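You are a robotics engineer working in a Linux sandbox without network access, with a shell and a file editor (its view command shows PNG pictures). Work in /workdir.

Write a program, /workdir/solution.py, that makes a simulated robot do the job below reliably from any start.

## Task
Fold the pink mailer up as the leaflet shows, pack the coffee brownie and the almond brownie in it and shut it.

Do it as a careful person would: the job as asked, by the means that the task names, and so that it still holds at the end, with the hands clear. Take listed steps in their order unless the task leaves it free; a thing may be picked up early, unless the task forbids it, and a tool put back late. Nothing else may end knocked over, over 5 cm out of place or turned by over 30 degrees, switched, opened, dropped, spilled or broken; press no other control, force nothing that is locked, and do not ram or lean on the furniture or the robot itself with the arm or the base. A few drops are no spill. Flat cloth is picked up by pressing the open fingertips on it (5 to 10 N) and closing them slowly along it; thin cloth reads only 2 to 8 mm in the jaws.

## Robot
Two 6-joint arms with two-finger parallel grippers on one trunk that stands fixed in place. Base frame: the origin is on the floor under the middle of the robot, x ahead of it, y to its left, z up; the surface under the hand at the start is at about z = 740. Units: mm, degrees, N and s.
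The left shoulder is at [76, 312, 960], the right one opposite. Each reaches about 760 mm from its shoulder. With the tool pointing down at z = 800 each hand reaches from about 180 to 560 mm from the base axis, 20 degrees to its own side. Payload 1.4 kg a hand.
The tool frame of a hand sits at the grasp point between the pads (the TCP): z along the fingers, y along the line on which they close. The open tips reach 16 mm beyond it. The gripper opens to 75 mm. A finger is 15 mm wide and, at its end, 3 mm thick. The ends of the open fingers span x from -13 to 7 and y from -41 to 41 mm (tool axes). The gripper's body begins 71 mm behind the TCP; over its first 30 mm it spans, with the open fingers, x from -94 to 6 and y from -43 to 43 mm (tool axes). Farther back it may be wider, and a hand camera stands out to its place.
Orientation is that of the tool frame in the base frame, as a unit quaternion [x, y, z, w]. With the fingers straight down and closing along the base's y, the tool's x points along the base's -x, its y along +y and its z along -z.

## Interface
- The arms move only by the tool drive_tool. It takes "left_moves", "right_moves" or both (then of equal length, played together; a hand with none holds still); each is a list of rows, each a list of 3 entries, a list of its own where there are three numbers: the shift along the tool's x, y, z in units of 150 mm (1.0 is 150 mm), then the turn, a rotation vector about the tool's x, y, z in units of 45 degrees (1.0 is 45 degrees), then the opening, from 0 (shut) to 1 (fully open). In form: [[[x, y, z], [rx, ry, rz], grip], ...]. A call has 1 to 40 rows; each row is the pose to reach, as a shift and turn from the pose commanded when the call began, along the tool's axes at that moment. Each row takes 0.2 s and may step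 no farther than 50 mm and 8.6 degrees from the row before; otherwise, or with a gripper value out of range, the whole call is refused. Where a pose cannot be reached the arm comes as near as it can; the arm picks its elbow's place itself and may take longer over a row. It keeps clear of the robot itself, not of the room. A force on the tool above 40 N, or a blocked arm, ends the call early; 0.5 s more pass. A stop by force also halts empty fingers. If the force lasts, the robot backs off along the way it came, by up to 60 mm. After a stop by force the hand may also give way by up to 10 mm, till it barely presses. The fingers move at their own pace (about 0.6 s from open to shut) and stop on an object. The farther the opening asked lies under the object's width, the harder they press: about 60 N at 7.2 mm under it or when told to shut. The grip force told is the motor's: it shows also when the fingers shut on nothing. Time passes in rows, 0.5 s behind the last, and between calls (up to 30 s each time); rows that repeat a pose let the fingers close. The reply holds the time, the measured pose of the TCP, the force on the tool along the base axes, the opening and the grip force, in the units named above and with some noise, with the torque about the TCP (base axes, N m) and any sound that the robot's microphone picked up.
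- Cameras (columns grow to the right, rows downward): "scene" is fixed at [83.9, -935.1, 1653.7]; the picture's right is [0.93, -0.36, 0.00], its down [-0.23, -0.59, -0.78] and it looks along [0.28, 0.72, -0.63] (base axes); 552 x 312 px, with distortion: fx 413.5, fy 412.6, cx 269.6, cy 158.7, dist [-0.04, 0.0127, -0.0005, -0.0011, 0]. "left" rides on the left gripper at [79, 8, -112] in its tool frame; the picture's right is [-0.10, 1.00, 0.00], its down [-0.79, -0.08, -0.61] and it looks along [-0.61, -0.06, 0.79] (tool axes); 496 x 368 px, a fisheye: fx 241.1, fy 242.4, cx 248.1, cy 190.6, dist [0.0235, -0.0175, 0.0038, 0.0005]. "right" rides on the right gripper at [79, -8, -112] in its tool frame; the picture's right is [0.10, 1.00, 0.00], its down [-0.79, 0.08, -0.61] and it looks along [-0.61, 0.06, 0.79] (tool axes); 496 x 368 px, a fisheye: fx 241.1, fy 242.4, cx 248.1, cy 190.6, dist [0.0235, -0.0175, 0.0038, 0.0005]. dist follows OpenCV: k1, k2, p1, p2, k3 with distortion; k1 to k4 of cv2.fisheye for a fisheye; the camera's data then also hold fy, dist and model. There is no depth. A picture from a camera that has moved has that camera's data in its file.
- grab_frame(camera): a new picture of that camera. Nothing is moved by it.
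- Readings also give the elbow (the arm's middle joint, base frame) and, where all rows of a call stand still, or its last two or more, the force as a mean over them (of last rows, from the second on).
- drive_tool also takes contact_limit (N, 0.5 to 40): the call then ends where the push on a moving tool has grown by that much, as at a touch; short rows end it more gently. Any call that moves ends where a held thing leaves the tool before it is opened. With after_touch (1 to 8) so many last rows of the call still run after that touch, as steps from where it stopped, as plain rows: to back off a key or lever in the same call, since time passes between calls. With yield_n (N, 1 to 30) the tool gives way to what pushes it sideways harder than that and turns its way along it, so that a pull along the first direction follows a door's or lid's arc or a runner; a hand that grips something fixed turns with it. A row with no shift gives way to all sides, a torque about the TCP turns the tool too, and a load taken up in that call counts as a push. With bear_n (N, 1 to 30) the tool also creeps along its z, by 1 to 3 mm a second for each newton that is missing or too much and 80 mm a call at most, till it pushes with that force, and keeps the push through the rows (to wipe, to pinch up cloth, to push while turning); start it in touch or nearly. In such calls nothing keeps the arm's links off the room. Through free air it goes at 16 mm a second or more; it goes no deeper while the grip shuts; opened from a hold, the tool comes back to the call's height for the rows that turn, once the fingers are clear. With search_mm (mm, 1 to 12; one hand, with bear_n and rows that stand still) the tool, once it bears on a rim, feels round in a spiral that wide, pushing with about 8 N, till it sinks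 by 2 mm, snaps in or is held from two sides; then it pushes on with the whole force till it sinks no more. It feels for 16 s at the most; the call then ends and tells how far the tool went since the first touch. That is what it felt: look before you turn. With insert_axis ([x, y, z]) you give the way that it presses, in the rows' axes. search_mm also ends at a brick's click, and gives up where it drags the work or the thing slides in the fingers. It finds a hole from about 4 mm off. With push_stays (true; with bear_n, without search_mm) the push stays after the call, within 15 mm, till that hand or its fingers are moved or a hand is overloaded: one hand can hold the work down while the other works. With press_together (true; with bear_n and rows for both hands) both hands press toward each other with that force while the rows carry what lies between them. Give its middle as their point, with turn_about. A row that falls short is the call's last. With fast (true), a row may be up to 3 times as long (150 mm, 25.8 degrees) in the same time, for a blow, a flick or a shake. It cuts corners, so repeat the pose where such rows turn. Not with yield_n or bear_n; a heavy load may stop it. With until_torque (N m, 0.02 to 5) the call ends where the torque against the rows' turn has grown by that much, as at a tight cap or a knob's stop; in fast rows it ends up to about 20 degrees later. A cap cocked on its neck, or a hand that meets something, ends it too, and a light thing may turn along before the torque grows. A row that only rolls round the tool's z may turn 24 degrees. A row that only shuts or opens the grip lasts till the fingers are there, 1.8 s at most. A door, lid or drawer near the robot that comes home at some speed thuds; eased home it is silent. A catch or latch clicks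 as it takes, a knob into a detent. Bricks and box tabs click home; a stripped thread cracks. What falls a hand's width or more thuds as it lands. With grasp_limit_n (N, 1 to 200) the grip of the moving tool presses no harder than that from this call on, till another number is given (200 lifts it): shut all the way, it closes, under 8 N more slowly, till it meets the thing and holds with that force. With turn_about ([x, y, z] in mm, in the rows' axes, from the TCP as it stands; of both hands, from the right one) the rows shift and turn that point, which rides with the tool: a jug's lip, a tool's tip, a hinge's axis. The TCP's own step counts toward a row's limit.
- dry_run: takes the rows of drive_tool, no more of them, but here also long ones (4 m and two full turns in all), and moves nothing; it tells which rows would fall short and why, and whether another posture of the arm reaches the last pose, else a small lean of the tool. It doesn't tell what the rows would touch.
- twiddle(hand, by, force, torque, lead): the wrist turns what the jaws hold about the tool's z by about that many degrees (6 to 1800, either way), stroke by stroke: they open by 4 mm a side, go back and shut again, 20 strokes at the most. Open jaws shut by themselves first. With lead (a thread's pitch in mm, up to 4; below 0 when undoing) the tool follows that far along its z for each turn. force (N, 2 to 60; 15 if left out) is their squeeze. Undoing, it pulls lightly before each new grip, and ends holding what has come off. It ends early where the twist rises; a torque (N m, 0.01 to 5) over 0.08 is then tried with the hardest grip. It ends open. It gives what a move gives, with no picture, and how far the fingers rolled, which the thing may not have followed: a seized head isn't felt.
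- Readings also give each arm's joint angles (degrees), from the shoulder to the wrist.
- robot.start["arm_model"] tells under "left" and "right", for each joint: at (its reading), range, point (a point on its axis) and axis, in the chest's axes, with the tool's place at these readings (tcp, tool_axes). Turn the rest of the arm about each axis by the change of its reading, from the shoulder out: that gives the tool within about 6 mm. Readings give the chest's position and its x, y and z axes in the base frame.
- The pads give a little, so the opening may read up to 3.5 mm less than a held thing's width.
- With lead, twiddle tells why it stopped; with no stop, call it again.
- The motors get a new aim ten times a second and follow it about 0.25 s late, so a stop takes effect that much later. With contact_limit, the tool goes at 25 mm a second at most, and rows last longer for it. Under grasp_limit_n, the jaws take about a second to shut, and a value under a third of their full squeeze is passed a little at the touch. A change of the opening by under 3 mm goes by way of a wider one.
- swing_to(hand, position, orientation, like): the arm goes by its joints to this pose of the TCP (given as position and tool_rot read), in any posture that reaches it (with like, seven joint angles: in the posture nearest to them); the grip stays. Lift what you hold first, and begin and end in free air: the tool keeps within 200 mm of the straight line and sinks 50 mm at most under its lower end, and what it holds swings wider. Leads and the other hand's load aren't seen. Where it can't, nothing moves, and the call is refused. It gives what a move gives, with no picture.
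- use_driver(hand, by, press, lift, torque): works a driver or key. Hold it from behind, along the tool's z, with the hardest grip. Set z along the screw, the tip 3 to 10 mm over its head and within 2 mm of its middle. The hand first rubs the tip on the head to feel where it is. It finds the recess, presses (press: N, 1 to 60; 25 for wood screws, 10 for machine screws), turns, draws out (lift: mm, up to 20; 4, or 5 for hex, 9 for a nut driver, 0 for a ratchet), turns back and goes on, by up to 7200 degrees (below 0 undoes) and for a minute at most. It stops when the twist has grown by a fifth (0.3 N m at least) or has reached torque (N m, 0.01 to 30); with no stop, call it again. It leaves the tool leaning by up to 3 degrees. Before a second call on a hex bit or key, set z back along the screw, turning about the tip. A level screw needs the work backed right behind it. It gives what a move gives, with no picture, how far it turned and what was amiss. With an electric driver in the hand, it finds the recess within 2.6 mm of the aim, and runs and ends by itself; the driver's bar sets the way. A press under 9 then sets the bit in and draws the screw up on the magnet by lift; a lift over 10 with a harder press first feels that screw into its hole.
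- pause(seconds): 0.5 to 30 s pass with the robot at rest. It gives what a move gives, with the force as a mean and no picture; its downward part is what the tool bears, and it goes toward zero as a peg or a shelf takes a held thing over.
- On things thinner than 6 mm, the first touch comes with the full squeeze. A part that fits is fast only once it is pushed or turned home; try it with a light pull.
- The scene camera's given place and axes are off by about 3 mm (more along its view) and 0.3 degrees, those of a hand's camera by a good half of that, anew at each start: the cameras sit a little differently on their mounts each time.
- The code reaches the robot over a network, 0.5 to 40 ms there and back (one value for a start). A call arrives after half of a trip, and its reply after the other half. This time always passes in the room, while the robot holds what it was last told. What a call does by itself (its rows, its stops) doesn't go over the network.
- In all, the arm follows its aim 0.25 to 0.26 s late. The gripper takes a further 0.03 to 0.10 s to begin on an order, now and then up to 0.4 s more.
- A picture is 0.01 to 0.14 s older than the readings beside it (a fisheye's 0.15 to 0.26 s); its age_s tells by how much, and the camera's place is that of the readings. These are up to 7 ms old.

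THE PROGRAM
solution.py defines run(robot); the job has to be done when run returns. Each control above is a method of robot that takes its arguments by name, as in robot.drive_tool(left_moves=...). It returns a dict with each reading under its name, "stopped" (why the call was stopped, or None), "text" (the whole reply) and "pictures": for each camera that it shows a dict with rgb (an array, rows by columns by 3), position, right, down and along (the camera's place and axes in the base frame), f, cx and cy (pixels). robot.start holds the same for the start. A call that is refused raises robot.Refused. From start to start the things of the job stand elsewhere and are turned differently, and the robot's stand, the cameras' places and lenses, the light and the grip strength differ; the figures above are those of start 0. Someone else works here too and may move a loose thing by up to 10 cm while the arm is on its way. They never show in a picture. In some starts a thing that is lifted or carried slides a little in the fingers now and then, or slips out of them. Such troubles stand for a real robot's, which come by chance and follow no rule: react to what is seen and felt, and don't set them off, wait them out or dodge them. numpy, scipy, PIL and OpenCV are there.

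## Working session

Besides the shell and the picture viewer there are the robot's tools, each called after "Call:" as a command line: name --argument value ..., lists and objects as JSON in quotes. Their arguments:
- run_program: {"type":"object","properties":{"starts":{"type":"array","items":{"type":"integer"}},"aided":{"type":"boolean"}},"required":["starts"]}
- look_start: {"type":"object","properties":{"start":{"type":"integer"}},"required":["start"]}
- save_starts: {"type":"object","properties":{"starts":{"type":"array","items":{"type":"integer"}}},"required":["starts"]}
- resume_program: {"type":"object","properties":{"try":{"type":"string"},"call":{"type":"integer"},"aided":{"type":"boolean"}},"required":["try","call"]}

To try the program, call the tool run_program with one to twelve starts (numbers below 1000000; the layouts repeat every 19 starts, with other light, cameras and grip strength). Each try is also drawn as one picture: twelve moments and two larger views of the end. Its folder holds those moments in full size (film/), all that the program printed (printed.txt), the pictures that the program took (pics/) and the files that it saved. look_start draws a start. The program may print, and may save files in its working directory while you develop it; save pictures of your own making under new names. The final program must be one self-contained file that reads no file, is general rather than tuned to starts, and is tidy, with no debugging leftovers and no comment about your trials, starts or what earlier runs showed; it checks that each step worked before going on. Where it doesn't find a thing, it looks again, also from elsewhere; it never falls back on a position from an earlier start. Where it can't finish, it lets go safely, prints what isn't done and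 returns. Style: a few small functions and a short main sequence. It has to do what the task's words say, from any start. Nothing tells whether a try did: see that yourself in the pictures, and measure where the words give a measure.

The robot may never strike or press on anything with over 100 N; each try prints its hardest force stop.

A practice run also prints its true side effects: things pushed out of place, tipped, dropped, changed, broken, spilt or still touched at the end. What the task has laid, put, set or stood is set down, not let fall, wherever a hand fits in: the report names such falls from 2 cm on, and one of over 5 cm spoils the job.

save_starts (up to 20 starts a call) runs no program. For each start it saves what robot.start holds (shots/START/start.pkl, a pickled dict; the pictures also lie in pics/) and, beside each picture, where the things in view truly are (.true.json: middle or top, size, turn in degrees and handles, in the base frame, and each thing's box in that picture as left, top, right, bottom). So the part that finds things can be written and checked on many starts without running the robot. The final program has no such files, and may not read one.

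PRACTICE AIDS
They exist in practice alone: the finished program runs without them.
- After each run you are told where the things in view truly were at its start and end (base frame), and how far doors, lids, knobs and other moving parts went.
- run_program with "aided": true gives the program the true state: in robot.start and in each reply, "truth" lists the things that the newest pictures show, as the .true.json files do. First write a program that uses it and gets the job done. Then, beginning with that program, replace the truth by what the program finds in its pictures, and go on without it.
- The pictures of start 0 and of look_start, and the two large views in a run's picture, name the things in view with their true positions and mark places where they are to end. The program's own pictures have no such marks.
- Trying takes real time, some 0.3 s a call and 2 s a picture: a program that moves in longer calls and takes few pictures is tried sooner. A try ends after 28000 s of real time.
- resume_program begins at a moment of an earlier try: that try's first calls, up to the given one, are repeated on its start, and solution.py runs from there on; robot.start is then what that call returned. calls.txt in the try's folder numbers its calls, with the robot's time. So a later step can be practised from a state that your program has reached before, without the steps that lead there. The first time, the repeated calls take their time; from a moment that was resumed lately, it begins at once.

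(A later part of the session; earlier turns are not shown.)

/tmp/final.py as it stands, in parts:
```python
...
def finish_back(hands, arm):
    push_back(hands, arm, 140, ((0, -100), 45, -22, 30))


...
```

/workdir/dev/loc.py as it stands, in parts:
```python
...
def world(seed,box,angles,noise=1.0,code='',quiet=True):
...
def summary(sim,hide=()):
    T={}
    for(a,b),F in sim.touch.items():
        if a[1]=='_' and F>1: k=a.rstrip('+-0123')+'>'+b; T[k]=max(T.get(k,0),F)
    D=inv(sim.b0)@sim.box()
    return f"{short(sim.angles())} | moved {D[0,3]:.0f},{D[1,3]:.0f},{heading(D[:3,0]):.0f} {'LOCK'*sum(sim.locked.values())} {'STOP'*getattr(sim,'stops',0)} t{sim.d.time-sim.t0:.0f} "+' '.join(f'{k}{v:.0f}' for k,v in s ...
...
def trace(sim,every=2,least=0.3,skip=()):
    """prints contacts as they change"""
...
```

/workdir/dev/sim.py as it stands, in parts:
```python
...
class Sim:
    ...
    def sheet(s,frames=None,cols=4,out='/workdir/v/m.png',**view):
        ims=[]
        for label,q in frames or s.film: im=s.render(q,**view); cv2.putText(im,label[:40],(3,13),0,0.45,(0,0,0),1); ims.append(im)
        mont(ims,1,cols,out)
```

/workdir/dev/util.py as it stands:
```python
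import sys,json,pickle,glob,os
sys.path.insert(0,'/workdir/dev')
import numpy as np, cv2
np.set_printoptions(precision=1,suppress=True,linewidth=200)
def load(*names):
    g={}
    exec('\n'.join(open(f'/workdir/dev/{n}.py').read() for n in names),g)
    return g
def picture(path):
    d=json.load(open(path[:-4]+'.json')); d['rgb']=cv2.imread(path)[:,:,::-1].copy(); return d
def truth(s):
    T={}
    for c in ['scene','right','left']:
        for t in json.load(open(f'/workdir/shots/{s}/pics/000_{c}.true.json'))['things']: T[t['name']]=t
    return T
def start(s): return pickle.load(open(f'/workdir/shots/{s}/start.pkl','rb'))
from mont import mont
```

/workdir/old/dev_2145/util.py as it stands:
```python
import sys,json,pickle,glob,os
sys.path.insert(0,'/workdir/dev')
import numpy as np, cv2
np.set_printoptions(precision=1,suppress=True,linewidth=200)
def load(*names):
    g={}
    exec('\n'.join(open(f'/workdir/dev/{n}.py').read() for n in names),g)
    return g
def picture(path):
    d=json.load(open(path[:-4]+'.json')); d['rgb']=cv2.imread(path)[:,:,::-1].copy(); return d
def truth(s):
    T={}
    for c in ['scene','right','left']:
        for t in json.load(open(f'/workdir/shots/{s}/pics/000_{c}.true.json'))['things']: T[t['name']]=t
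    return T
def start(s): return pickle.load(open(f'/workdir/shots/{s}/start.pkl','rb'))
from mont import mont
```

```bash
cd /workdir/dev; for d in ../runs/052_start* ../runs/053_start*; do echo -n "${d##*/} "; grep -E "back top|front top" $d/log.txt | sed -E 's/^#[0-9]+ (back|front) top:.*\| r tip(\([^)]*\)) off(\([^)]*\)).*/\1\2\3/' | tr '\n' ' '; echo; done | cut -c1-220; echo; for d in ../runs/052_start* ../runs/053_start*; do echo -n "${d##*/} "; awk '/^== checkpoint/{on=($3=="turn_ears")} on' $d/log.txt | grep -E "ear top" | python3 -c "
import sys,re
for l in sys.stdin:
    m=[x for x in re.findall(r'([lr]) tip(\([^)]*\)) off(\([^)]*\)) F\([^)]*\) g(\d+)',l) if int(x[3])<3]
    print(l.split()[1][0]+m[0][0]+m[0][2] if m else '?',end=' ')
"; awk '/^== checkpoint/{on=($3=="turn_ears")} on' $d/log.txt | grep " fit " | tail -1 | grep -oE "\b(F|B|[LR][fb]e)=[^ ]*" | tr '\n' ' '; echo; done | cut -c1-220
```

```text
052_start1 back(81,65,56)(6,1,4) 
052_start10 back(82,65,57)(7,2,5) back(76,28,36)(6,8,2) front(63,-26,31)(-3,0,-1) 
052_start11 back(82,63,52)(7,2,2) back(73,29,33)(4,10,-1) front(62,-26,31)(-5,-2,0) 
052_start13 back(80,66,60)(3,2,10) back(77,52,44)(6,32,11) back(79,50,42)(7,30,9) back(77,50,43)(6,30,10) front(68,-19,37)(0,5,5) 
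052_start14 back(84,64,52)(9,1,2) back(73,22,40)(3,2,4) front(66,-22,33)(-2,3,2) 
052_start15 back(83,62,56)(8,0,5) back(73,29,32)(3,9,-2) front(60,-18,35)(-7,6,4) 
052_start17 back(82,63,53)(7,0,1) back(76,29,33)(6,9,-3) front(65,-25,29)(-2,0,-3) 
052_start18 back(79,65,55)(4,2,4) back(75,25,36)(5,6,1) front(61,-20,33)(-6,4,1) 
052_start3 back(80,64,54)(5,2,3) back(77,33,34)(7,13,1) front(64,-21,33)(-2,4,1) 
052_start4 back(81,66,54)(6,4,4) back(74,26,34)(4,6,-1) front(68,-21,29)(1,3,-3) 
052_start6 back(84,66,56)(9,3,5) back(78,31,34)(7,10,-1) front(63,-18,34)(-6,5,1) 
052_start8 back(83,68,55)(7,5,4) back(74,32,37)(5,12,1) front(64,-25,31)(-3,0,0) 
053_start19 back(83,63,52)(8,0,-1) back(79,29,31)(10,9,-3) front(66,-21,32)(0,3,-1) 
053_start20 back(85,68,58)(9,4,6) back(76,26,36)(6,5,1) front(66,-21,32)(-2,3,1) 
053_start21 back(81,63,53)(6,0,0) back(77,27,33)(7,7,-1) front(62,-25,32)(-5,-1,0) 
053_start23 back(84,63,52)(9,1,2) back(81,36,27)(11,17,-7) front(66,-24,32)(-1,1,0) 
053_start24 back(80,62,53)(5,0,3) front(67,-59,16)(-1,-34,-16) 
053_start25 back(80,65,58)(5,2,6) back(76,31,37)(5,10,3) front(66,-22,33)(-2,2,2) 
053_start26 back(81,64,53)(6,2,2) back(78,32,34)(8,12,-1) front(64,-27,31)(-2,-3,-1) 
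053_start28 back(78,64,56)(2,2,5) back(72,20,36)(2,0,2) front(64,-25,30)(-3,-1,-1) 
053_start30 back(81,62,54)(6,1,4) front(67,-27,29)(0,-3,-3) 
053_start31 back(79,64,55)(4,2,4) back(75,28,32)(6,8,-3) front(65,-25,31)(-1,0,0) 
053_start33 back(80,67,57)(5,3,5) back(75,30,33)(5,10,0) front(68,-20,33)(1,4,-1) 
053_start35 back(83,64,55)(7,2,5) back(71,29,35)(1,9,0) front(66,-26,32)(-1,0,0) 

052_start1 
052_start10 bl(1,9,7) fl(0,-8,2) br(1,3,7) fr(-1,-5,0) Rfe=90[85] Rbe=79[85] Lfe=87 Lbe=81[85] 
052_start11 bl(2,3,7) fl(4,-12,2) br(0,1,1) fr(-1,-6,0) Rfe=91[85] Rbe=81[85] Lfe=90[86] Lbe=79[85] 
052_start13 bl(3,6,19) bl(2,5,2) fl(0,-8,-2) br(0,-3,2) fr(2,-9,2) Rfe=90[86] Rbe=81[85] Lfe=87 Lbe=83[88] 
052_start14 bl(1,1,2) fl(1,-8,-2) br(-1,-5,-4) fr(-2,-8,1) Rfe=91[86] Rbe=81[84] Lfe=90 Lbe=80[85] 
052_start15 bl(-2,4,4) fl(0,-8,1) br(-2,1,3) fr(-1,-7,0) Rfe=90[85] Rbe=81[85] Lfe=88 Lbe=81[85] 
052_start17 bl(-1,4,5) fl(3,-6,2) br(-4,-9,-6) fr(-1,-5,1) Rfe=89[85] Rbe=71[85] Lfe=87 Lbe=80[85] 
052_start18 bl(1,2,3) fl(2,-10,-1) br(-4,10,12) fr(-2,-8,0) Rfe=91[85] Rbe=79[85] Lfe=90 Lbe=81[84] 
052_start3 bl(1,8,9) fl(0,-8,-1) br(1,-2,0) fr(0,-7,-1) Rfe=91[85] Rbe=80[85] Lfe=90[85] Lbe=78[84] 
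052_start4 bl(1,7,9) fl(-1,-7,4) br(-1,-1,-1) fr(-4,-6,0) Rfe=91[87] Rbe=80[85] Lfe=84 Lbe=78[85] 
052_start6 bl(2,6,5) fl(1,-11,1) br(-5,4,2) fr(-1,-7,-2) Rfe=91[85] Rbe=83[92] Lfe=88[85] Lbe=81[86] 
052_start8 bl(-2,2,-2) fl(0,-5,2) br(-2,3,5) fr(-2,-7,-1) Rfe=90[86] Rbe=80[86] Lfe=85 Lbe=81[85] 
053_start19 bl(-1,3,2) fl(7,-11,0) br(-3,-5,0) fr(-2,-8,1) Rfe=90[86] Rbe=70[85] Lfe=90 Lbe=80[85] 
053_start20 bl(4,4,4) fl(-1,-11,1) br(-1,1,-4) fr(-1,-7,-6) Rfe=91[85] Rbe=84[87] Lfe=88 Lbe=80[84] 
053_start21 bl(-2,5,2) fl(2,-6,0) br(-3,-1,-2) fr(-2,-8,3) Rfe=88 Rbe=82[85] Lfe=88[85] Lbe=80[84] 
053_start23 bl(5,5,10) fl(4,-8,2) br(1,0,2) fr(0,-8,2) Rfe=90[85] Rbe=82[85] Lfe=88 Lbe=80[85] 
053_start24 bl(3,-2,1) fl(3,-15,-2) br(-1,1,0) fr(2,-7,-3) Rfe=85 Rbe=83 Lfe=19[87] Lbe=79[88] 
053_start25 bl(2,9,9) fl(0,-10,0) br(-2,-1,2) fr(1,-6,4) Rfe=88 Rbe=81[85] Lfe=89 Lbe=80[86] 
053_start26 bl(1,3,2) fl(2,-9,0) br(1,-2,-2) fr(-1,-7,-1) Rfe=90[85] Rbe=82 Lfe=89 Lbe=80[85] 
053_start28 bl(1,2,5) fl(0,-5,5) br(0,3,4) fr(0,-6,0) Rfe=88 Rbe=81[85] Lfe=84 Lbe=81 
053_start30 bl(-1,-1,-1) fl(2,-9,0) br(-1,-2,-3) fr(-1,-9,-1) Rfe=91[85] Rbe=83[86] Lfe=90[86] Lbe=81[85] 
053_start31 bl(0,7,6) fl(2,-8,2) br(-1,0,0) fr(-2,-6,1) Rfe=90[86] Rbe=81[85] Lfe=86 Lbe=82[86] 
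053_start33 bl(2,-6,-3) fl(0,-11,1) br(-1,-4,-3) fr(-2,-8,-2) Rfe=91[86] Rbe=81[85] Lfe=89[85] Lbe=63[85] 
053_start35 bl(1,4,5) fl(3,-10,1) br(0,-2,-2) fr(1,-5,3) Rfe=85 Rbe=82[86] Lfe=90[86] Lbe=80[85] 
```

```bash
cd /workdir/dev; cat pics.py; python3 pics.py 053_start19 1 3 419 453 457 460 469 484
```

```text
#!/usr/bin/env python3
"""pics.py run scale cols n1 n2 ... [crop=l,t,r,b]: montage of the program's pictures by call number"""
import sys; sys.path.insert(0,'/workdir/dev')
from util import *
S=pickle.load(open(sorted(glob.glob(f'/workdir/runs/{sys.argv[1]}*'))[0]+'/shots.pkl','rb')); crop=None; ims=[]
for a in sys.argv[4:]:
    if a.startswith('crop='): crop=list(map(int,a[5:].split(',')))
for a in sys.argv[4:]:
    if a.isdigit():
        s=min(S,key=lambda s:abs(s['n']-int(a))); im=s['pic']['rgb'][:,:,::-1].copy()
        if crop and s['cam']=='scene': im=im[crop[1]:crop[3],crop[0]:crop[2]].copy()
        cv2.putText(im,str(s['n']),(3,12),0,0.4,(0,255,255),1); ims.append(im)
mont(ims,float(sys.argv[2]),int(sys.argv[3]))
```

View /workdir/v/m.png

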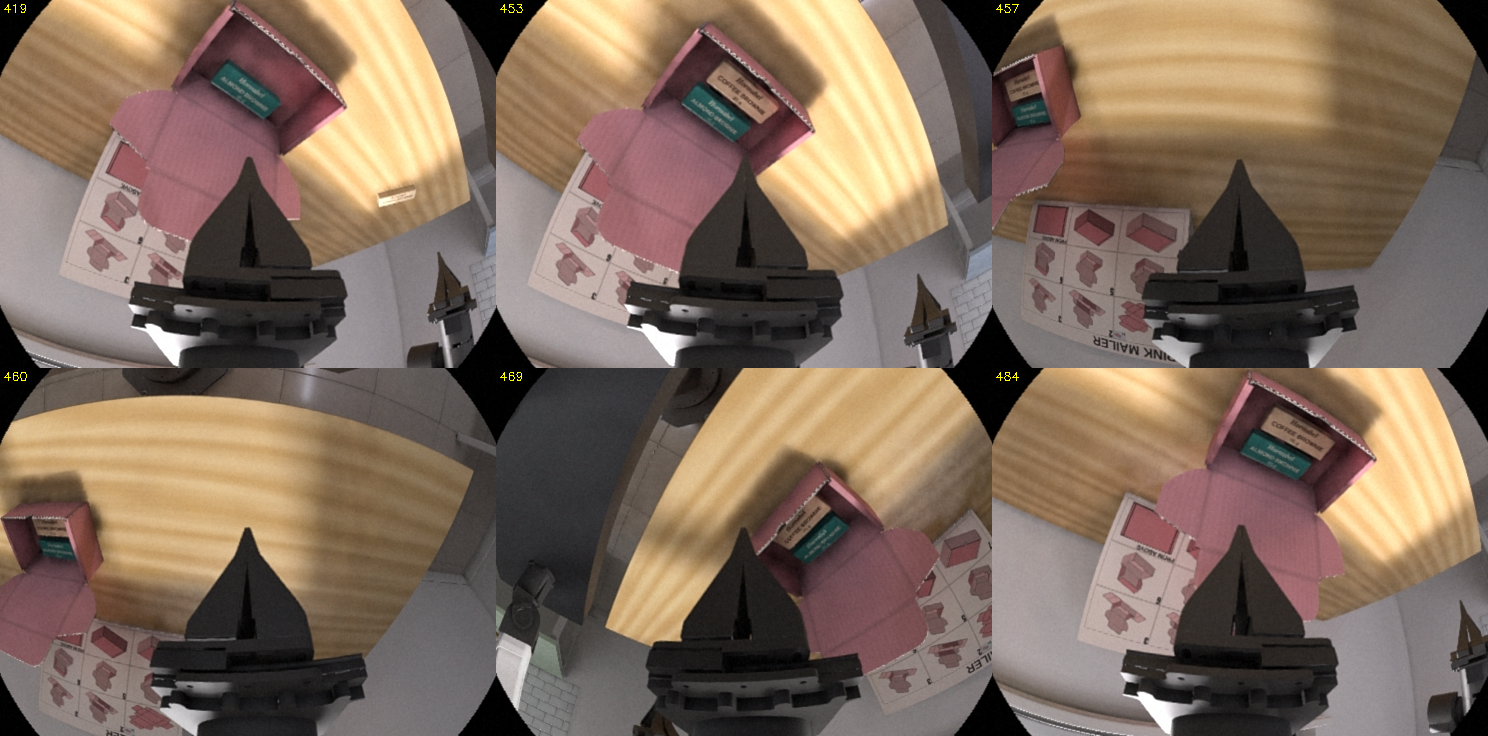

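```bash
cd /workdir/dev; cat p3_cam.py; sed -n '1,/^def find_brownie/p' p5_see.py; cat util.py; cat p1_math.py | sed -n 1,40p
```

```text
# ---------------------------------------------------------------- cameras

class Camera:
    """A picture with its lens, its pose (x right, y down, z along the view) and the colours that matter."""

    def __init__(self, picture):
        self.focal = np.array([picture["f"], picture.get("fy", picture["f"])], float)
        self.centre = np.array([picture["cx"], picture["cy"]], float)
        self.dist = np.array(picture.get("dist", np.zeros(5)), float)
        self.fisheye = picture.get("model") == "fisheye"
        axes = np.column_stack([picture["right"], picture["down"], picture["along"]])
        self.pose = pose(picture["position"], Rotation.from_matrix(axes).as_matrix())
        rgb = cv2.GaussianBlur(np.float32(picture["rgb"]), (0, 0), 0.7)
        red, green, blue = cv2.split(np.log(rgb + 12))
        self.lit = np.clip((rgb.max(2) / np.float32(np.percentile(rgb.max(2), 90)) - 0.27) / 0.15, 0, 1)
        self.light, self.pink, self.yellow = green, red + blue - 2 * green, green - blue
        wood = (self.lit > 0.9) & (self.yellow > np.percentile(self.yellow[self.lit > 0.9], 75))
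        self.pink -= np.median(self.pink[wood])
        self.yellow -= np.median(self.yellow[wood])
        glare = np.clip((rgb[..., 0] - 235) / 15, 0, 1)
        self.card = np.clip((self.pink + 0.1 * glare - 0.27) / 0.1, -1, 1) * self.lit

    def pixels(self, p):
        """Pixels of points given in the camera's own frame."""
        k, r = self.dist, np.hypot(p[..., 0], p[..., 1]) + 1e-9
        theta = np.minimum(np.arctan2(r, p[..., 2]), 1.4 if self.fisheye else 1.1)
        if self.fisheye:
            t2 = theta ** 2
            xy = p[..., :2] * (theta * (1 + t2 * (k[0] + t2 * (k[1] + t2 * (k[2] + t2 * k[3])))) / r)[..., None]
        else:
            x, y, r2 = p[..., 0] * np.tan(theta) / r, p[..., 1] * np.tan(theta) / r, np.tan(theta) ** 2
            g = 1 + r2 * (k[0] + r2 * (k[1] + r2 * k[4]))
            xy = np.stack([x * g + 2 * k[2] * x * y + k[3] * (r2 + 2 * x * x),
                           y * g + 2 * k[3] * x * y + k[2] * (r2 + 2 * y * y)], -1)
        return xy * self.focal + self.centre

    def project(self, points):
        return self.pixels(apply(inv(self.pose), points))

    def plan(self, image, xs, ys, level):
        """An image as seen from above, a row for each y."""
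        return sample(image, self.project(np.dstack([*np.meshgrid(xs, ys), np.full((len(ys), len(xs)), level)])))


def sample(image, pixels):
    return cv2.remap(np.float32(image), np.float32(pixels), None, cv2.INTER_LINEAR)


# ---------------------------------------------------------------- seeing

def stencil(outlines, yaw, step):
    """A kernel that averages a plan view over these outlines."""
    half = int(max(np.linalg.norm(outline, axis=1).max() for outline in outlines) / step) + 2
    kernel = np.zeros((2 * half + 1, 2 * half + 1), np.uint8)
    for outline in outlines:
        cv2.fillPoly(kernel, [np.int32(16 * (outline @ turn(Z * yaw)[:2, :2].T / step + half))], 1, cv2.LINE_8, 4)
    return np.float32(kernel / kernel.sum())


def best_match(rate, xs, ys, yaws):
    """The best of the marks that a function gives for each yaw to all places of a plan view, and its pose."""
    marks = np.array([rate(yaw) for yaw in yaws])
    k, j, i = np.unravel_index(marks.argmax(), marks.shape)
    return marks.max(), lying(xs[i], ys[j], yaws[k])


def find_blank(camera):
    """The flat blank's rough pose, or None."""
    xs, ys = np.arange(-100, 900, 8), np.arange(-700, 700, 8)
    plan, outlines = camera.plan(camera.card, xs, ys, TABLE + CARD), [points[:, :2] for points in BORDERS.values()]
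    mark, box = best_match(lambda yaw: cv2.filter2D(plan, -1, stencil(outlines, yaw, 8)), xs, ys, np.arange(0, 360, 4))
    return box if mark > 0.55 else None


def find_leaflet(camera, box):
    """The x at which the bare table ends beyond the flat blank."""
    xs, ys = np.arange(box[0, 3], 1000, 2), np.arange(-100, 101, 10)
    other = camera.plan(camera.pink - camera.yellow > 0.22, xs, ys, TABLE)
    blank_end = apply(box, OUTLINE)[:, 0].max()
    other[:, xs < blank_end] = 0
    other[:, -40:] = 1
    lasting = cv2.blur(other, (30, 1), anchor=(0, 0))
    return np.percentile(xs[((other > 0.5) & (lasting > 0.8)).argmax(1)], 30)


def rectangle(left, right, low, high):
    return np.array([(left, low), (right, low), (right, high), (left, high)])


WRAPPER = rectangle(-50, 50, -18, 18)
AROUND = [rectangle(-50, 50, 22, 30), rectangle(-50, 50, -30, -22), rectangle(55, 63, -18, 18), rectangle(-63, -55, -18, 18)]
LETTERS = [rectangle(-45, -25, -4, 4), rectangle(25, 45, -4, 4), rectangle(-25, 25, -16, 16)]


def dark_print(camera):
    """Thin dark strokes on a pale ground, away from the fingers; only a hand's camera is near enough for them."""
    strokes = cv2.morphologyEx(camera.light, cv2.MORPH_BLACKHAT, np.ones((9, 9)))
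    pale = (abs(camera.pink - 0.12) < 0.2) & (camera.yellow > -0.35) & (cv2.blur(camera.lit, (25, 25)) > 0.8)
    return np.clip(strokes - 0.05, 0, 0.3) * pale * camera.fisheye


def find_brownie(camera, name, near, reach, far):
import sys,json,pickle,glob,os
sys.path.insert(0,'/workdir/dev')
import numpy as np, cv2
np.set_printoptions(precision=1,suppress=True,linewidth=200)
def load(*names):
    g={}
    exec('\n'.join(open(f'/workdir/dev/{n}.py').read() for n in names),g)
    return g
def picture(path):
    d=json.load(open(path[:-4]+'.json')); d['rgb']=cv2.imread(path)[:,:,::-1].copy(); return d
def truth(s):
    T={}
    for c in ['scene','right','left']:
        for t in json.load(open(f'/workdir/shots/{s}/pics/000_{c}.true.json'))['things']: T[t['name']]=t
    return T
def start(s): return pickle.load(open(f'/workdir/shots/{s}/start.pkl','rb'))
from mont import mont
"""Folds the mailer blank into a box, packs both brownies and shuts the lid. Units: mm, degrees, N."""
import re
from contextlib import suppress
from functools import reduce

import cv2
import numpy as np
from scipy.spatial.transform import Rotation

X, Y, Z = np.eye(3)


class NotDone(Exception):
    """A step of the job could not be finished."""


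class Bumped(NotDone):
    """A move was cut short by a force, or it did not feel as it should."""


# ---------------------------------------------------------------- poses

def unit(v):
    v = np.asarray(v, float)
    return v / np.linalg.norm(v)


def sin(degrees):
    return np.sin(np.radians(degrees))


def cos(degrees):
    return np.cos(np.radians(degrees))


def heading(v):
    return np.degrees(np.arctan2(v[1], v[0]))


def wrap(degrees):
```

```bash
cd /workdir/dev; for d in ../runs/052_start* ../runs/053_start*; do echo -n "${d##*/} "; awk '/^== checkpoint/{on=($3=="pack_both")} on' $d/log.txt | grep -E "^#[0-9]+ (almond|coffee) true" | sed -E 's/^#[0-9]+ (.)[a-z]* true \(([0-9-]+),([0-9-]+),([0-9]+),[0-9-]+,([0-9]+)\).*mark ([0-9.]+).*/\1\4:\6/' | head -12 | tr '\n' ' '; echo; done | cut -c1-200; sed -n 55,75p ../runs/052_start13/log.txt | cut -c1-220 | grep -v slid; grep -n "back top\|back free\|STOPPED\|forearm" ../runs/053_start30/log.txt | head -8 | cut -c1-220
```

```text
052_start1 
052_start10 a750:0.38 a750:0.3 a753:0.43 c750:0.44 c750:0.21 c753:0.64 
052_start11 
052_start13 a750:0.39 a750:0.34 a753:0.41 c750:0.7 c750:0.63 c753:0.55 
052_start14 a750:0.38 a750:0.35 a750:0.38 a750:0.35 a753:0.42 c750:0.68 c750:0.64 c753:0.52 
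052_start15 a750:0.38 a750:0.36 a753:0.44 c750:0.66 c750:0.63 c753:0.5 
052_start17 a750:0.38 a750:0.32 a753:0.42 c750:0.53 c750:0.42 c753:0.64 
052_start18 a750:0.38 a750:0.37 a753:0.41 c750:0.68 c750:0.51 c753:0.65 
052_start3 a750:0.39 a750:0.33 a753:0.45 c750:0.5 c750:0.38 c753:0.32 
052_start4 a750:0.39 a750:0.33 a753:0.42 c750:0.68 c750:0.55 c753:0.28 
052_start6 a750:0.38 a750:0.36 a753:0.42 c750:0.52 c750:0.38 c753:0.67 
052_start8 a750:0.39 a750:0.37 a753:0.43 c750:0.57 c750:0.51 c753:0.57 
053_start19 a750:0.41 a750:0.38 a753:0.43 c750:0.64 c750:0.53 c753:0.09 c753:0.08 c753:0.1 c753:0.07 c753:0.06 c753:0.25 c776:0.11 
053_start20 a750:0.39 a750:0.36 a753:0.42 c750:0.47 c750:0.34 c753:0.5 
053_start21 a750:0.38 a750:0.37 a753:0.44 c750:0.63 c750:0.61 c753:0.51 
053_start23 a750:0.39 a750:0.32 a753:0.42 c750:0.59 c750:0.28 c753:0.4 
053_start24 
053_start25 a750:0.38 a750:0.37 a753:0.43 c750:0.53 c750:0.47 c750:0.58 c750:0.5 c753:0.63 
053_start26 a750:0.4 a750:0.36 a753:0.44 c750:0.68 c750:0.54 c753:0.65 
053_start28 a750:0.39 a750:0.33 a753:0.42 c750:0.66 c750:0.39 c753:0.67 
053_start30 a750:0.39 a750:0.36 a753:0.44 c750:0.61 c750:0.58 c753:0.5 
053_start31 a750:0.39 a750:0.37 a753:0.42 c750:0.64 c750:0.55 c753:0.79 
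053_start33 a750:0.39 a750:0.37 a753:0.41 c750:0.59 c750:0.57 c753:0.66 
053_start35 a750:0.38 a750:0.3 a753:0.42 c750:0.38 c750:0.49 c753:0.55 
#202 fit 0.98 0.3s true(407,-12,-99) err(-0.8,-0.9,-0.3) B=17 Rbe=28[22] Lfe=1[6]
#213 back top: B=17 Rbe=28 box=409,-9,-99,0 | l tip(-20,-28,0) off(-5,0,-2) F(1,0,-17) g52 | r tip(80,66,60) off(3,2,10) F(-3,-3,-3) g0
#215 back free:  | l tip(-10,-15,80) off(4,13,19) F(1,0,-7) g52 | r tip(212,120,110) off(1,5,10) F(-1,-1,-2) g0
#221 fit 0.98 0.3s true(409,-11,-98) err(-3.5,-1.6,-0.3) Rbe=28 Lfe=1
== checkpoint raise_back call 221 t=395.3
#232 back top: box=411,-8,-98,0 | l tip(-10,-100,-1) off(-10,0,-2) F(4,1,-21) g30 | r tip(77,52,44) off(6,32,11) F(-4,-10,-11) g0
#234 back free:  | l tip(7,-84,84) off(7,17,23) F(6,2,-13) g30 | r tip(209,92,121) off(2,4,9) F(-2,0,-2) g0
#240 fit 0.98 0.4s true(409,-11,-98) err(-2.5,-1.3,-0.3) Lid=-1[-7] Rbe=27
#251 back top:  | l tip(-8,-105,-1) off(-8,-5,-2) F(5,2,-22) g30 | r tip(79,50,42) off(7,30,9) F(-5,-10,-11) g0
#253 back free:  | l tip(10,-91,83) off(9,10,22) F(6,4,-13) g30 | r tip(210,90,122) off(3,1,9) F(-3,1,-2) g0
#259 fit 0.97 0.4s true(407,-14,-99) err(-1.6,-1.9,-0.3) Lid=-1[-4] Rbe=25
#270 back top: Rbe=25 box=409,-10,-99,0 | l tip(-9,-103,-1) off(-9,-3,-3) F(4,1,-21) g30 | r tip(77,50,43) off(6,30,10) F(-5,-10,-11) g0
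#272 back free:  | l tip(7,-89,82) off(7,11,22) F(7,3,-13) g30 | r tip(211,95,120) off(4,7,7) F(-2,-2,-2) g0
#278 fit 0.97 0.5s true(406,-15,-99) err(-3.3,-1.5,-0.9) Lid=-0[-7] Rbe=24
36:#151 back top: box=382,-3,-93,0 | l tip(-16,-31,0) off(-1,-3,-1) F(0,0,-17) g52 | r tip(81,62,54) off(6,1,4) F(-4,-3,-1) g0
37:#153 back free:  | l tip(-8,-20,68) off(7,9,8) F(0,0,-2) g52 | r tip(211,118,101) off(0,2,2) F(0,-1,0) g0
40:  #163 STOPPED stopped in row 32 (left hand): the force on the tool passed its limit at 40 N (the readings are from after the @ push_back:20<finish_back:1<bend:5
53:  #186 STOPPED stopped in row 2 (right hand): the arm was blocked (hand on something outside); the commanded pose is now the  @ slide:15<bring:15<bend:3
69:  #232 STOPPED stopped in row 11 (left hand): the held thing left the tool; the commanded pose is now the measured one @ drop:2<loosen_side:3<bend:5
106:  #352 STOPPED stopped in row 13 (right hand): the held thing left the tool; the commanded pose is now the measured one @ roll_side:24<close_side:12<raise_side:6
114:  #362 STOPPED stopped in row 5 (right hand): the held thing left the tool; the commanded pose is now the measured one @ press_rim:3<lock_side:14<close_side:16
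116:  #364 STOPPED stopped in row 11 (right hand): the arm was blocked; the commanded pose is now the measured one @ press_rim:3<lock_side:17<close_side:16
```

```bash
cd /workdir/runs/053_start30; ls; sed -n 34,62p log.txt | cut -c1-200; grep -n "^ *16[0-4]\b" calls.txt | cut -c1-400; head -c 1500 printed.txt
```

```text
calls.txt
ck_begin_back.pkl
ck_calibrate.pkl
ck_clear_table.pkl
ck_end.pkl
ck_pack_both.pkl
ck_raise_back.pkl
ck_raise_front.pkl
ck_raise_sides.pkl
ck_shut_lid.pkl
ck_turn_ears.pkl
film
film.png
fits.pkl
log.txt
pics
printed.txt
shots.pkl
solution.py
#140 opened:  | r tip(117,51,82) off(-1,7,2) F(0,-1,0) g64
#145 fit 0.98 0.1s true(380,-6,-93) err(1.6,1.5,0.0) 
#151 back top: box=382,-3,-93,0 | l tip(-16,-31,0) off(-1,-3,-1) F(0,0,-17) g52 | r tip(81,62,54) off(6,1,4) F(-4,-3,-1) g0
#153 back free:  | l tip(-8,-20,68) off(7,9,8) F(0,0,-2) g52 | r tip(211,118,101) off(0,2,2) F(0,-1,0) g0
#158 fit 0.98 0.2s true(380,-6,-93) err(-1.3,0.4,0.0) 
== checkpoint raise_back call 158 t=325.4
  #163 STOPPED stopped in row 32 (left hand): the force on the tool passed its limit at 40 N (the readings are from after the @ push_back:20<finish_back:1<bend:5
#170 fit 0.97 0.3s true(299,-18,-138) err(0.8,1.2,-0.3) B=69[74] Lid=2[-5]
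== checkpoint raise_front call 170 t=357.7
#176 slid 1/28:  | l tip(-122,-58,7) off(2,-4,4) F(-3,1,-9) g0 | r tip(135,61,2) off(41,-15,0) F(-8,3,-16) g0
#177 slid 5/28:  | l tip(-135,-55,4) off(-1,2,1) F(-2,0,-5) g0 | r tip(11,115,19) off(-55,12,15) F(-1,2,-5) g0
#178 slid 9/28:  | r tip(37,120,2) off(-2,-5,-1) F(-2,3,-4) g0
#179 slid 13/28:  | l tip(-145,-54,4) off(-1,3,1) F(-3,1,-5) g0 | r tip(36,122,2) off(26,-25,-1) F(-6,6,-10) g0
#180 slid 17/28:  | l tip(-152,-47,4) off(-4,7,1) F(-2,1,-4) g0 | r tip(4,153,2) off(24,-14,-1) F(-9,7,-9) g0
#181 slid 21/28:  | l tip(-159,-39,4) off(-8,11,1) F(-1,0,-4) g0 | r tip(-117,233,26) off(-66,48,23) F(-1,1,-3) g0
#182 slid 25/28:  | r tip(-85,217,2) off(-11,17,-1) F(0,-1,-1) g0
#183 slid 29/28:  | l tip(-157,-39,4) off(-4,7,1) F(1,-1,-4) g0 | r tip(-85,216,2) off(-10,16,-1) F(2,-3,-1) g0
#184 slid 33/28:  | r tip(-82,213,1) off(-8,15,-2) F(4,-5,-1) g0
#185 slid 37/28:  | r tip(-80,210,1) off(-5,12,-2) F(5,-7,-2) g0
  #186 STOPPED stopped in row 2 (right hand): the arm was blocked (hand on something outside); the commanded pose is now the  @ slide:15<bring:15<bend:3
#193 fit 0.98 0.6s true(323,135,-126) err(-1.4,0.4,-0.7) B=38 Lid=-1[3]
#198 fit 0.98 0.1s true(323,135,-126) err(-3.5,-1.8,-0.7) B=38 Lid=-1[3]
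#203 slid 1/30:  | l tip(-113,-25,4) off(0,3,1) F(1,2,-5) g0 | r tip(124,71,4) off(-1,-4,3) F(0,3,-7) g0
#204 slid 5/30:  | l tip(-102,-13,4) off(-2,0,1) F(2,2,-6) g0 | r tip(124,112,5) off(-1,4,0) F(0,2,-5) g0
#205 slid 9/30:  | l tip(-91,0,4) off(-3,-1,1) F(2,2,-6) g0 | r tip(123,139,4) off(-3,-2,1) F(0,3,-5) g0
#206 slid 13/30:  | l tip(-74,17,4) off(1,1,1) F(2,2,-5) g0 | r tip(122,175,4) off(-4,1,1) F(0,3,-5) g0
#207 slid 17/30:  | l tip(-60,32,3) off(1,1,0) F(2,2,-5) g0 | r tip(122,206,4) off(-4,0,1) F(1,3,-5) g0
#208 slid 21/30:  | l tip(-44,47,4) off(4,0,1) F(1,2,-6) g0 | r tip(122,237,4) off(-2,0,1) F(1,3,-5) g0
#209 slid 25/30:  | l tip(-30,63,4) off(2,-1,1) F(1,2,-6) g0 | r tip(121,269,4) off(0,0,1) F(0,3,-6) g0
160:160 334.7 s drive_tool
161:161 335.6 s drive_tool
162:162 338.7 s drive_tool
163:163 345.5 s drive_tool
164:164 348.0 s drive_tool
```

```bash
cd /workdir/dev; python3 - <<'E'
from util import *
for run,ns in (('053_start30',(160,166,167,168,169)),('053_start24',(320,321,322,323,324,325))):
    S=pickle.load(open(f'/workdir/runs/{run}/shots.pkl','rb'))
    print([(s['n'],s['cam']) for s in S if ns[0]-15<s['n']<ns[-1]+8])
E
cat t13.py | head -30; cat loc.py
```

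```text
[(156, 'left'), (158, 'right'), (168, 'left'), (170, 'right')]
[(306, 'left'), (308, 'right'), (323, 'left'), (325, 'right'), (328, 'left'), (330, 'right')]
from loc import *
base='''
def step(hands):
    arm=hands.right
    square_walls(hands, arm); hands.angles.update(front=88, back=88)
    lean_lid(hands, arm)
    if REFOLD: fold_ear(hands, arm, "back")
    def r2(h,tag,*k):
        a=sim.angles()
        if 'half' in tag:
            sim.note+=f"half F{ints(arm.felt()@hands.box[:3,:3])} lag{ints(arm.lag@hands.box[:3,:3])} o{a['outer',1]:.0f} r{a['rim',1]:.0f} i{a['inner',1]:.0f} B{a['back']:.0f} "
    hands.robot.r2=r2
    a=sim.angles(); sim.note=f"ear{a['back ear',1]:.0f},{a['front ear',1]:.0f} "
    roll_side.__globals__['report']=r2
    ok=roll_side(hands, arm); sim.note+=str(ok)+' '
'''
if __name__=='__main__':
    for name,code,A in (('bad ears','REFOLD=0\n',{'front':75,'back':66,'front ear':84,'back ear':77,'inner':15}),('refold','REFOLD=1\n',{'front':75,'back':66,'front ear':88,'back ear':80,'inner':15})):
        print(name); trials(code+base,(435,0,-90),A,seeds=range(8))
"""helpers to run solution pieces on my own model"""
import sys,glob,time; sys.path.insert(0,'/workdir/dev')
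from sim import *
def program():
    G={}; exec(compile(''.join(open(f).read() for f in sorted(glob.glob('/workdir/dev/p[0-9]*_*.py')))+open('/workdir/dev/spheres.py').read()+open('/workdir/dev/harness.py').read(),'prog','exec'),G); G['STEP']=False; return G
def setup(sim,G=None,quiet=False,park=True):
    G=G or program(); G['log']=(lambda *a:None) if quiet else print; hands=G['begin'](sim); hands.box=pose(np.r_[sim.box()[:2,3],741.5],turn(Z*heading(sim.box()[:3,0])))
    def report(hands,tag,cam=None):
        sim.snap(tag)
        if quiet: return
        hands.robot.note(dict(truth=sim.truth())); B=inv(hands.box)
        print(f'{tag}:',short(sim.angles()),*[f'| {a.name[0]} off{(B[:3,:3]@(apply(a.place,a.point)-apply(a.aim,a.point))).round().astype(int)} g{a.gap:.0f}' for a in hands.both if a.place[2,3]<860 and a.push[2]>-17],'||',' '.join(w for w in sim.said().split() if not(w[1]=='_' and '>floor' in w)))
    G['report']=report; G['checkpoint']=lambda *a: None
    if park: hands.place(*[G['Path'](a).jaws(0).swing(G['spot']([330,380,170])) for a in hands.both],within=9)
    return G,hands
import multiprocessing as mp
def short(A,least=3):
    return ' '.join(f'{tag(n).replace("_ear","E").replace("front","F").replace("back","B")}={A[n]:.0f}' for n in HINGES if abs(A[n])>least)
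def limits(G,hands,sim):
    """watches commanded rows for joint limits, the trunk and the other arm"""
    worst=sim.worst=dict(limit=99,told=999,trunk=999); row=G['Arm'].row
    def watched(a,q,*r):
        T=row(a,q,*r); a.told=a.inverse(T); a.k=getattr(a,'k',0)+1
        worst['limit']=min(worst['limit'],(q-LOW).min(),(HIGH-q).min(),q[2]-21)
        if a.k%3==0:
            A=a.balls(a.told,a.grip*75)[7:]; worst['trunk']=min(worst['trunk'],(np.linalg.norm(np.maximum(0,abs(A[:,:3]-[10,0,820])-[150,445,35]),axis=1)-A[:,3]).min())
        a.trail=getattr(a,'trail',[])+[(a.told,a.grip)]
        return T
    G['Arm'].row=watched; play=G['Hands'].play
    def played(h,*p,**o):
        for a in h.both: a.trail=[(getattr(a,'told',a.q),a.grip)]
        r=play(h,*p,**o); n=max(len(a.trail) for a in h.both)
        for i in list(range(1,n,2))+[n-1]: worst['told']=min(worst['told'],G['clearance'](*[a.balls(a.trail[min(i,len(a.trail)-1)][0],a.trail[min(i,len(a.trail)-1)][1]*75) for a in h.both]))
        pass
        return r
    G['Hands'].play=played
MU=[0.7,0.45]
def world(seed,box,angles,noise=1.0,code='',quiet=True):
    r=np.random.default_rng(seed+1000); k=noise if seed else 0
    A={n:(lambda a:a+(r.normal(0,1.5)*k if 5<abs(a)<88 else 0))(angles.get(n,angles.get(n[0],0))) for n in HINGES}
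    sim=Sim(np.array(box)+k*r.normal(0,[5,5,1.5]),A,seed,k,mu=MU[0]+0.15*k*r.uniform(-1,1),mucard=MU[1]+0.25*MU[1]*k*r.uniform(-1,1),stiff=1+0.1*k*r.uniform(-1,1))
    G=program(); exec(code,G); G,hands=setup(sim,G,quiet); limits(G,hands,sim)
    def locate(h,guess=None):
        h.box=pose(np.r_[sim.box()[:2,3]+k*r.normal(0,1.2,2),741.5],turn(Z*(heading(sim.box()[:3,0])+k*r.normal(0,.4))))
        h.angles={n:a+k*r.normal(0,1.5) for n,a in sim.angles().items()}
    G['locate']=locate; locate(hands); sim.touch={}; sim.t0=sim.d.time; sim.b0=sim.box(); G['sim']=sim
    return sim,G,hands
def summary(sim,hide=()):
    T={}
    for(a,b),F in sim.touch.items():
        if a[1]=='_' and F>1: k=a.rstrip('+-0123')+'>'+b; T[k]=max(T.get(k,0),F)
    D=inv(sim.b0)@sim.box()
    return f"{short(sim.angles())} | moved {D[0,3]:.0f},{D[1,3]:.0f},{heading(D[:3,0]):.0f} {'LOCK'*sum(sim.locked.values())} {'STOP'*getattr(sim,'stops',0)} t{sim.d.time-sim.t0:.0f} "+' '.join(f'{k}{v:.0f}' for k,v in sim.worst.items() if v<dict(limit=1,told=25,trunk=35)[k])+' | '+' '.join(f'{k}:{F:.0f}' for k,F in T.items() if k not in hide)
def _one(a):
    seed,box,angles,noise,code,hide=a; sim,G,hands=world(seed,box,angles,noise,code)
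    try: G['step'](hands)
    except G['NotDone'] as e: return f'{seed}: NOTDONE {e} '+summary(sim,hide)
    return f'{seed}: '+getattr(sim,'note','')+summary(sim,hide)
def trials(code,box,angles,seeds=range(6),noise=1.0,hide=()):
    with mp.Pool(2) as p:
        for line in p.imap(_one,[(s,box,angles,noise,code,hide) for s in seeds]): print(line[:260])
def show(code,box,angles,seed=0,noise=1.0,**view):
    sim,G,hands=world(seed,box,angles,noise,code,quiet=False); G['STEP']=True
    try: G['step'](hands)
    except G['NotDone'] as e: print('NOTDONE',e)
    print(summary(sim)); sim.sheet(**view); return sim
def trace(sim,every=2,least=0.3,skip=()):
    """prints contacts as they change"""
    run=sim.run; st=dict(n=0,last=None)
    def traced(seconds,*a,**k):
        r=run(seconds,*a,**k); st['n']+=1; C={k:v for k,v in sim.contacts()[0].items() if v[0]>least and not any(k[0].startswith(x) for x in skip)}; keys=frozenset((a.rstrip('0123'),b) for a,b in C)
        if keys!=st['last'] or(keys and st['n']%every==0): print(f'  t{sim.d.time-sim.t0:.1f}',short(sim.angles()),'|',' '.join(f"{a}>{b}:{F:.1f}@{p[0]:.0f},{p[1]:.0f},{p[2]:.0f}" for(a,b),(F,p) in C.items()))
        st['last']=keys; return r
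    sim.run=traced
```

```bash
cd /workdir/dev; for d in ../runs/05[0-3]_start*; do echo -n "${d##*/} "; awk '/^== checkpoint/{on=($3=="raise_back")} on' $d/log.txt | grep -E "back top|back free|STOPPED|forearm|reach" | head -2 | sed -E 's/^#[0-9]+ back (top|free)://; s/(alm|cof)=[^ ]*//g; s/\| r tip.*//' | cut -c1-110 | tr '\n' ' '; echo; done | cut -c1-230
```

```text
050_start18 
051_start13 
052_start1   #233 STOPPED stopped in row 30 (left hand): the force on the tool passed its limit at 40 N (the readings are 
052_start10  Rbe=6 box=370,28,-91,0 | l tip(-3,-104,-2) off(-3,-4,-3) F(0,0,-16) g30    #200 t=400.1 ['the left forearm leant on something, up to 9 N'] @ push_back:25<finish_back:1<bend:5 
052_start11   | l tip(-3,-103,-1) off(-3,-3,-3) F(0,0,-17) g30    #166 t=338.1 ['the left forearm leant on something, up to 8 N'] @ push_back:25<finish_back:1<bend:5 
052_start13  box=411,-8,-98,0 | l tip(-10,-100,-1) off(-10,0,-2) F(4,1,-21) g30    | l tip(7,-84,84) off(7,17,23) F(6,2,-13) g30  
052_start14   | l tip(0,-102,0) off(0,-3,-2) F(0,0,-16) g30    | l tip(5,-90,70) off(4,11,8) F(-1,-1,-1) g30  
052_start15   #196 t=379.9 ['the left forearm leant on something, up to 4 N'] @ push_back:20<finish_back:1<bend:5   | l tip(-2,-101,1) off(-2,-2,-2) F(0,0,-17) g30  
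052_start17   | l tip(3,-96,1) off(2,4,0) F(-3,-2,-12) g30    #167 t=351.8 ['the left forearm leant on something, up to 9 N'] @ push_back:25<finish_back:1<bend:5 
052_start18  box=364,0,-89,0 | l tip(0,-95,1) off(0,5,-1) F(-2,-2,-14) g30    #232 t=440.2 ['the left forearm leant on something, up to 9 N'] @ push_back:25<finish_back:1<bend:5 
052_start3  box=419,-2,-97,0 | l tip(0,-100,-1) off(0,0,-2) F(-2,-1,-14) g30    | l tip(7,-91,71) off(7,10,11) F(0,0,-2) g30  
052_start4   | l tip(-4,-102,0) off(-5,-2,-2) F(2,1,-19) g30    #185 t=367.0 ['the left forearm leant on something, up to 10 N'] @ push_back:25<finish_back:1<bend:5 
052_start6   #183 STOPPED stopped in row 31 (left hand): the force on the tool passed its limit at 40 N (the readings are  Rbe=-4 box=416,-7,-98,0 | l tip(0,-105,0) off(0,-5,-2) F(0,1,-18) g30  
052_start8   | l tip(1,-104,0) off(2,-4,-1) F(-1,0,-17) g30    | l tip(5,-92,70) off(5,9,10) F(1,0,-2) g30  
053_start19   | l tip(0,-100,-1) off(0,0,-3) F(-3,-1,-13) g30    #197 t=404.4 ['the left forearm leant on something, up to 7 N'] @ push_back:25<finish_back:1<bend:5 
053_start20   | l tip(-4,-107,-2) off(-4,-7,-4) F(1,1,-19) g30    #278 t=511.7 ['the left forearm leant on something, up to 14 N'] @ push_back:25<finish_back:1<bend:5 
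053_start21   | l tip(-2,-106,0) off(-2,-6,-2) F(1,1,-19) g30    #223 t=445.1 ['the left forearm leant on something, up to 14 N'] @ push_back:25<finish_back:1<bend:5 
053_start23   #193 t=407.2 ['the left forearm leant on something, up to 6 N'] @ push_back:20<finish_back:1<bend:5   | l tip(-5,-100,0) off(-5,0,-1) F(2,0,-19) g30  
053_start24   #318 STOPPED stopped in row 30 (left hand): the force on the tool passed its limit at 40 N (the readings are 
053_start25   | l tip(0,-105,0) off(0,-5,-2) F(0,1,-17) g30    #192 t=392.1 ['the left forearm leant on something, up to 13 N'] @ push_back:25<finish_back:1<bend:5 
053_start26  box=391,11,-93,0 | l tip(-3,-105,0) off(-4,-5,-3) F(2,1,-19) g30    #201 t=402.9 ['the left forearm leant on something, up to 10 N'] @ push_back:25<finish_back:1<bend:5 
053_start28  box=361,1,-88,0 | l tip(-1,-103,-1) off(-1,-3,-4) F(-2,0,-14) g30    | l tip(13,-95,76) off(13,6,15) F(2,1,-6) g30  
053_start30   #163 STOPPED stopped in row 32 (left hand): the force on the tool passed its limit at 40 N (the readings are 
053_start31   #256 t=477.6 ['the left forearm leant on something, up to 5 N'] @ push_back:20<finish_back:1<bend:5  box=367,-8,-89,0 | l tip(-3,-102,-1) off(-3,-2,-3) F(0,0,-17) g30  
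053_start33   #320 t=613.9 ['the left forearm leant on something, up to 4 N'] @ push_back:20<finish_back:1<bend:5   | l tip(-3,-105,-1) off(-3,-6,-4) F(1,1,-18) g30  
053_start35   | l tip(0,-108,-1) off(0,-7,-2) F(0,1,-18) g30    #189 t=388.3 ['the left forearm leant on something, up to 13 N'] @ push_back:25<finish_back:1<bend:5 
```

```bash
cd /workdir/dev; cat > t32.py <<'E'
from loc import *
code='''
def step(hands):
    finish_back(hands, hands.right)
'''
sim,G,hands=world(1,(382,-3,-93),{'back':46,'lid':-3},1.0,code,quiet=False)
trace(sim,every=6,least=0.3)
G['step'](hands); print(summary(sim)); sim.sheet(eye=(420,-520,380),at=(0,-30,60),size=(480,380),span=560,cols=2)
E
time python3 t32.py 2>&1 | cut -c1-250 | tail -40
```

```text
  t0.2 B=46 | 
  t12.8 B=45 | l_finger+0>front:0.5@-6,-85,1 l_finger-0>front:2.9@6,-116,1
  t13.0 B=45 | l_finger+0>front:1.2@-6,-85,1 l_finger-0>front:5.0@6,-116,1
  t14.4 B=45 | l_finger+0>front:8.3@-6,-85,1 l_finger-0>front:9.2@6,-116,1
  t15.6 B=45 | l_finger+0>front:8.1@-6,-85,1 l_finger-0>front:9.3@6,-116,1
  t16.4 B=46 lid=-3 RBE=4 | l_finger+0>front:8.1@-6,-85,2 l_finger-0>front:9.4@6,-116,2 r_finger+1>Rback_ear:0.9@98,105,44
  t16.8 B=53 lid=-3 RBE=4 | l_finger+0>front:8.0@-6,-85,2 l_finger-0>front:9.4@6,-116,2 r_finger+1>Rback_ear:1.4@98,100,48
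  t18.0 B=77 RBE=5 | l_finger+0>front:9.2@-6,-85,2 l_finger-0>front:9.8@6,-116,3 r_finger+1>Rback_ear:2.5@98,77,60
  t18.6 B=90 RBE=5 | l_finger+0>front:9.1@-6,-85,2 l_finger-0>front:9.5@6,-116,4 r_finger-1>back:2.0@95,63,50 r_finger-1>Rback_ear:1.7@95,63,50
  t19.2 B=103 RBE=6 | l_finger+0>front:8.7@-6,-85,2 l_finger-0>front:9.2@6,-116,4 r_finger-1>back:2.7@95,52,49 r_finger-1>Rback_ear:1.9@95,52,49
  t19.4 B=107 RBE=6 | l_finger+0>front:8.9@-6,-85,2 l_finger-0>front:9.4@6,-116,4 r_finger-1>back:3.3@95,48,49 Rback_ear>Router:2.3@153,53,1 r_finger-1>Rback_ear:1.9@95,48,49
  t19.6 B=108 RBE=6 | l_finger+0>front:9.4@-6,-85,2 l_finger-0>front:9.6@6,-116,4 r_finger-0>back:5.6@78,49,44 Rback_ear>Router:5.2@153,53,1
  t20.4 B=122 | l_finger+0>front:25.1@-6,-85,1 l_finger-0>front:22.8@6,-116,1 r_finger-0>back:5.1@77,39,39
  t20.6 B=130 lid=-8 | l_finger+0>front:6.3@-6,-85,1 l_finger-0>front:14.9@6,-116,1 r_finger-0>back:6.9@77,34,35 l_wrist>tuck:0.4@-50,-74,197 Rback_ear>Router:0.4@153,57,1
  t21.0 B=137 lid=-17 | Rback_ear>floor:11.1@95,58,1 Lback_ear>floor:7.4@-95,58,1 l_finger+0>front:7.4@-6,-85,1 l_finger-0>front:12.6@6,-116,1 r_finger-0>back:10.5@77,30,31 l_wrist>tuck:0.5@-50,-75,194 Rback_ear>Router:2.9@98,58,1 Lback_ear>Louter:2.
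  t21.6 B=138 lid=-17 | Rback_ear>floor:12.1@95,58,1 Lback_ear>floor:8.0@-95,58,1 l_finger+0>front:8.5@-6,-85,2 l_finger-0>front:12.6@6,-116,1 r_finger-0>back:10.7@77,30,31 l_wrist>tuck:0.6@-50,-75,194 Rback_ear>Router:3.1@98,58,1 Lback_ear>Louter:2.
back top: B=138 lid=-17 | l off[-1 -1  0] g30 | r off[ 5 10 -1] g-2 || Rback_ear>floor:12.3@95,58,1 Lback_ear>floor:8.1@-95,58,1 l_finger+0>front:8.5@-6,-85,2 l_finger-0>front:12.6@6,-116,1 r_finger-0>back:10.7@77,30,31 l_wrist>tuck:0.7@-50,-75,194 R
  t22.8 B=137 lid=-16 | l_finger+0>front:3.0@-6,-86,1 l_finger-0>front:13.6@6,-116,1 r_finger-0>back:2.7@77,30,32 l_wrist>tuck:6.2@-50,-76,194
  t23.0 B=135 lid=-14 | l_finger+0>front:0.6@-6,-87,1 l_finger-0>front:12.3@7,-117,1 l_wrist>tuck:12.1@-50,-76,194
  t23.2 B=134 lid=-11 | l_finger-0>front:13.5@7,-117,1 r_finger-0>back:1.4@75,29,36 l_wrist>tuck:9.9@-50,-77,194
  t23.6 B=114 lid=4 | l_finger-0>front:16.5@7,-117,1 r_finger-0>back:2.1@75,42,46 r_finger-3>Rback_ear:0.4@131,38,53
  t23.8 B=109 lid=4 RBE=5 | l_finger+0>front:1.9@-6,-87,1 l_finger-0>front:15.4@7,-117,1 r_finger-1>back:1.2@95,45,52 r_finger-1>Rback_ear:0.9@95,45,52
  t24.2 B=99 lid=4 RBE=5 | l_finger+0>front:2.2@-6,-87,1 l_finger-0>front:15.2@7,-117,1 r_finger-1>back:0.7@95,55,54 r_finger-1>Rback_ear:0.8@95,55,54
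  t24.4 B=91 lid=4 RBE=5 | l_finger+0>front:2.3@-6,-87,1 l_finger-0>front:15.1@7,-117,1 r_finger-1>Rback_ear:1.1@95,62,54
  t24.6 B=86 lid=4 RBE=5 Rwing=3 | l_finger+0>front:2.4@-6,-87,1 l_finger-0>front:15.1@7,-117,1
  t24.8 B=79 lid=4 RBE=5 Rwing=4 | l_finger+0>front:2.4@-6,-87,1 l_finger-0>front:15.1@7,-117,1 r_finger+1>Rback_ear:0.8@95,74,61
  t25.0 B=73 lid=4 RBE=5 Rwing=4 | l_finger+0>front:2.4@-6,-87,1 l_finger-0>front:15.0@7,-117,1
  t25.4 B=69 lid=3 RBE=5 Rwing=4 | l_finger+0>front:2.6@-6,-87,1 l_finger-0>front:14.8@7,-117,1
  t26.6 B=69 lid=3 RBE=5 Rwing=4 | l_finger+0>front:3.0@-6,-87,1 l_finger-0>front:14.4@7,-117,1
  t28.0 B=69 lid=3 RBE=5 Rwing=4 | l_finger+0>front:3.3@-6,-87,1 l_finger-0>front:14.0@7,-117,1
  t28.8 B=69 lid=3 RBE=5 Rwing=4 | l_finger-0>front:8.1@7,-117,1
  t29.2 B=69 lid=3 RBE=5 Rwing=4 | l_finger-0>front:2.8@7,-117,1
  t29.4 B=68 lid=3 RBE=5 Rwing=4 | 
back free: B=68 lid=3 RBE=5 Rwing=4 | l off[5 4 7] g30 || 
B=68 lid=3 RBE=5 Rwing=4 | moved -0,-1,-0   t30 trunk-0 | l_finger>front:25 r_finger>Rback_ear:3 r_finger>back:11 l_wrist>tuck:13
real	0m17.819s
user	0m17.713s
sys	0m0.124s
```

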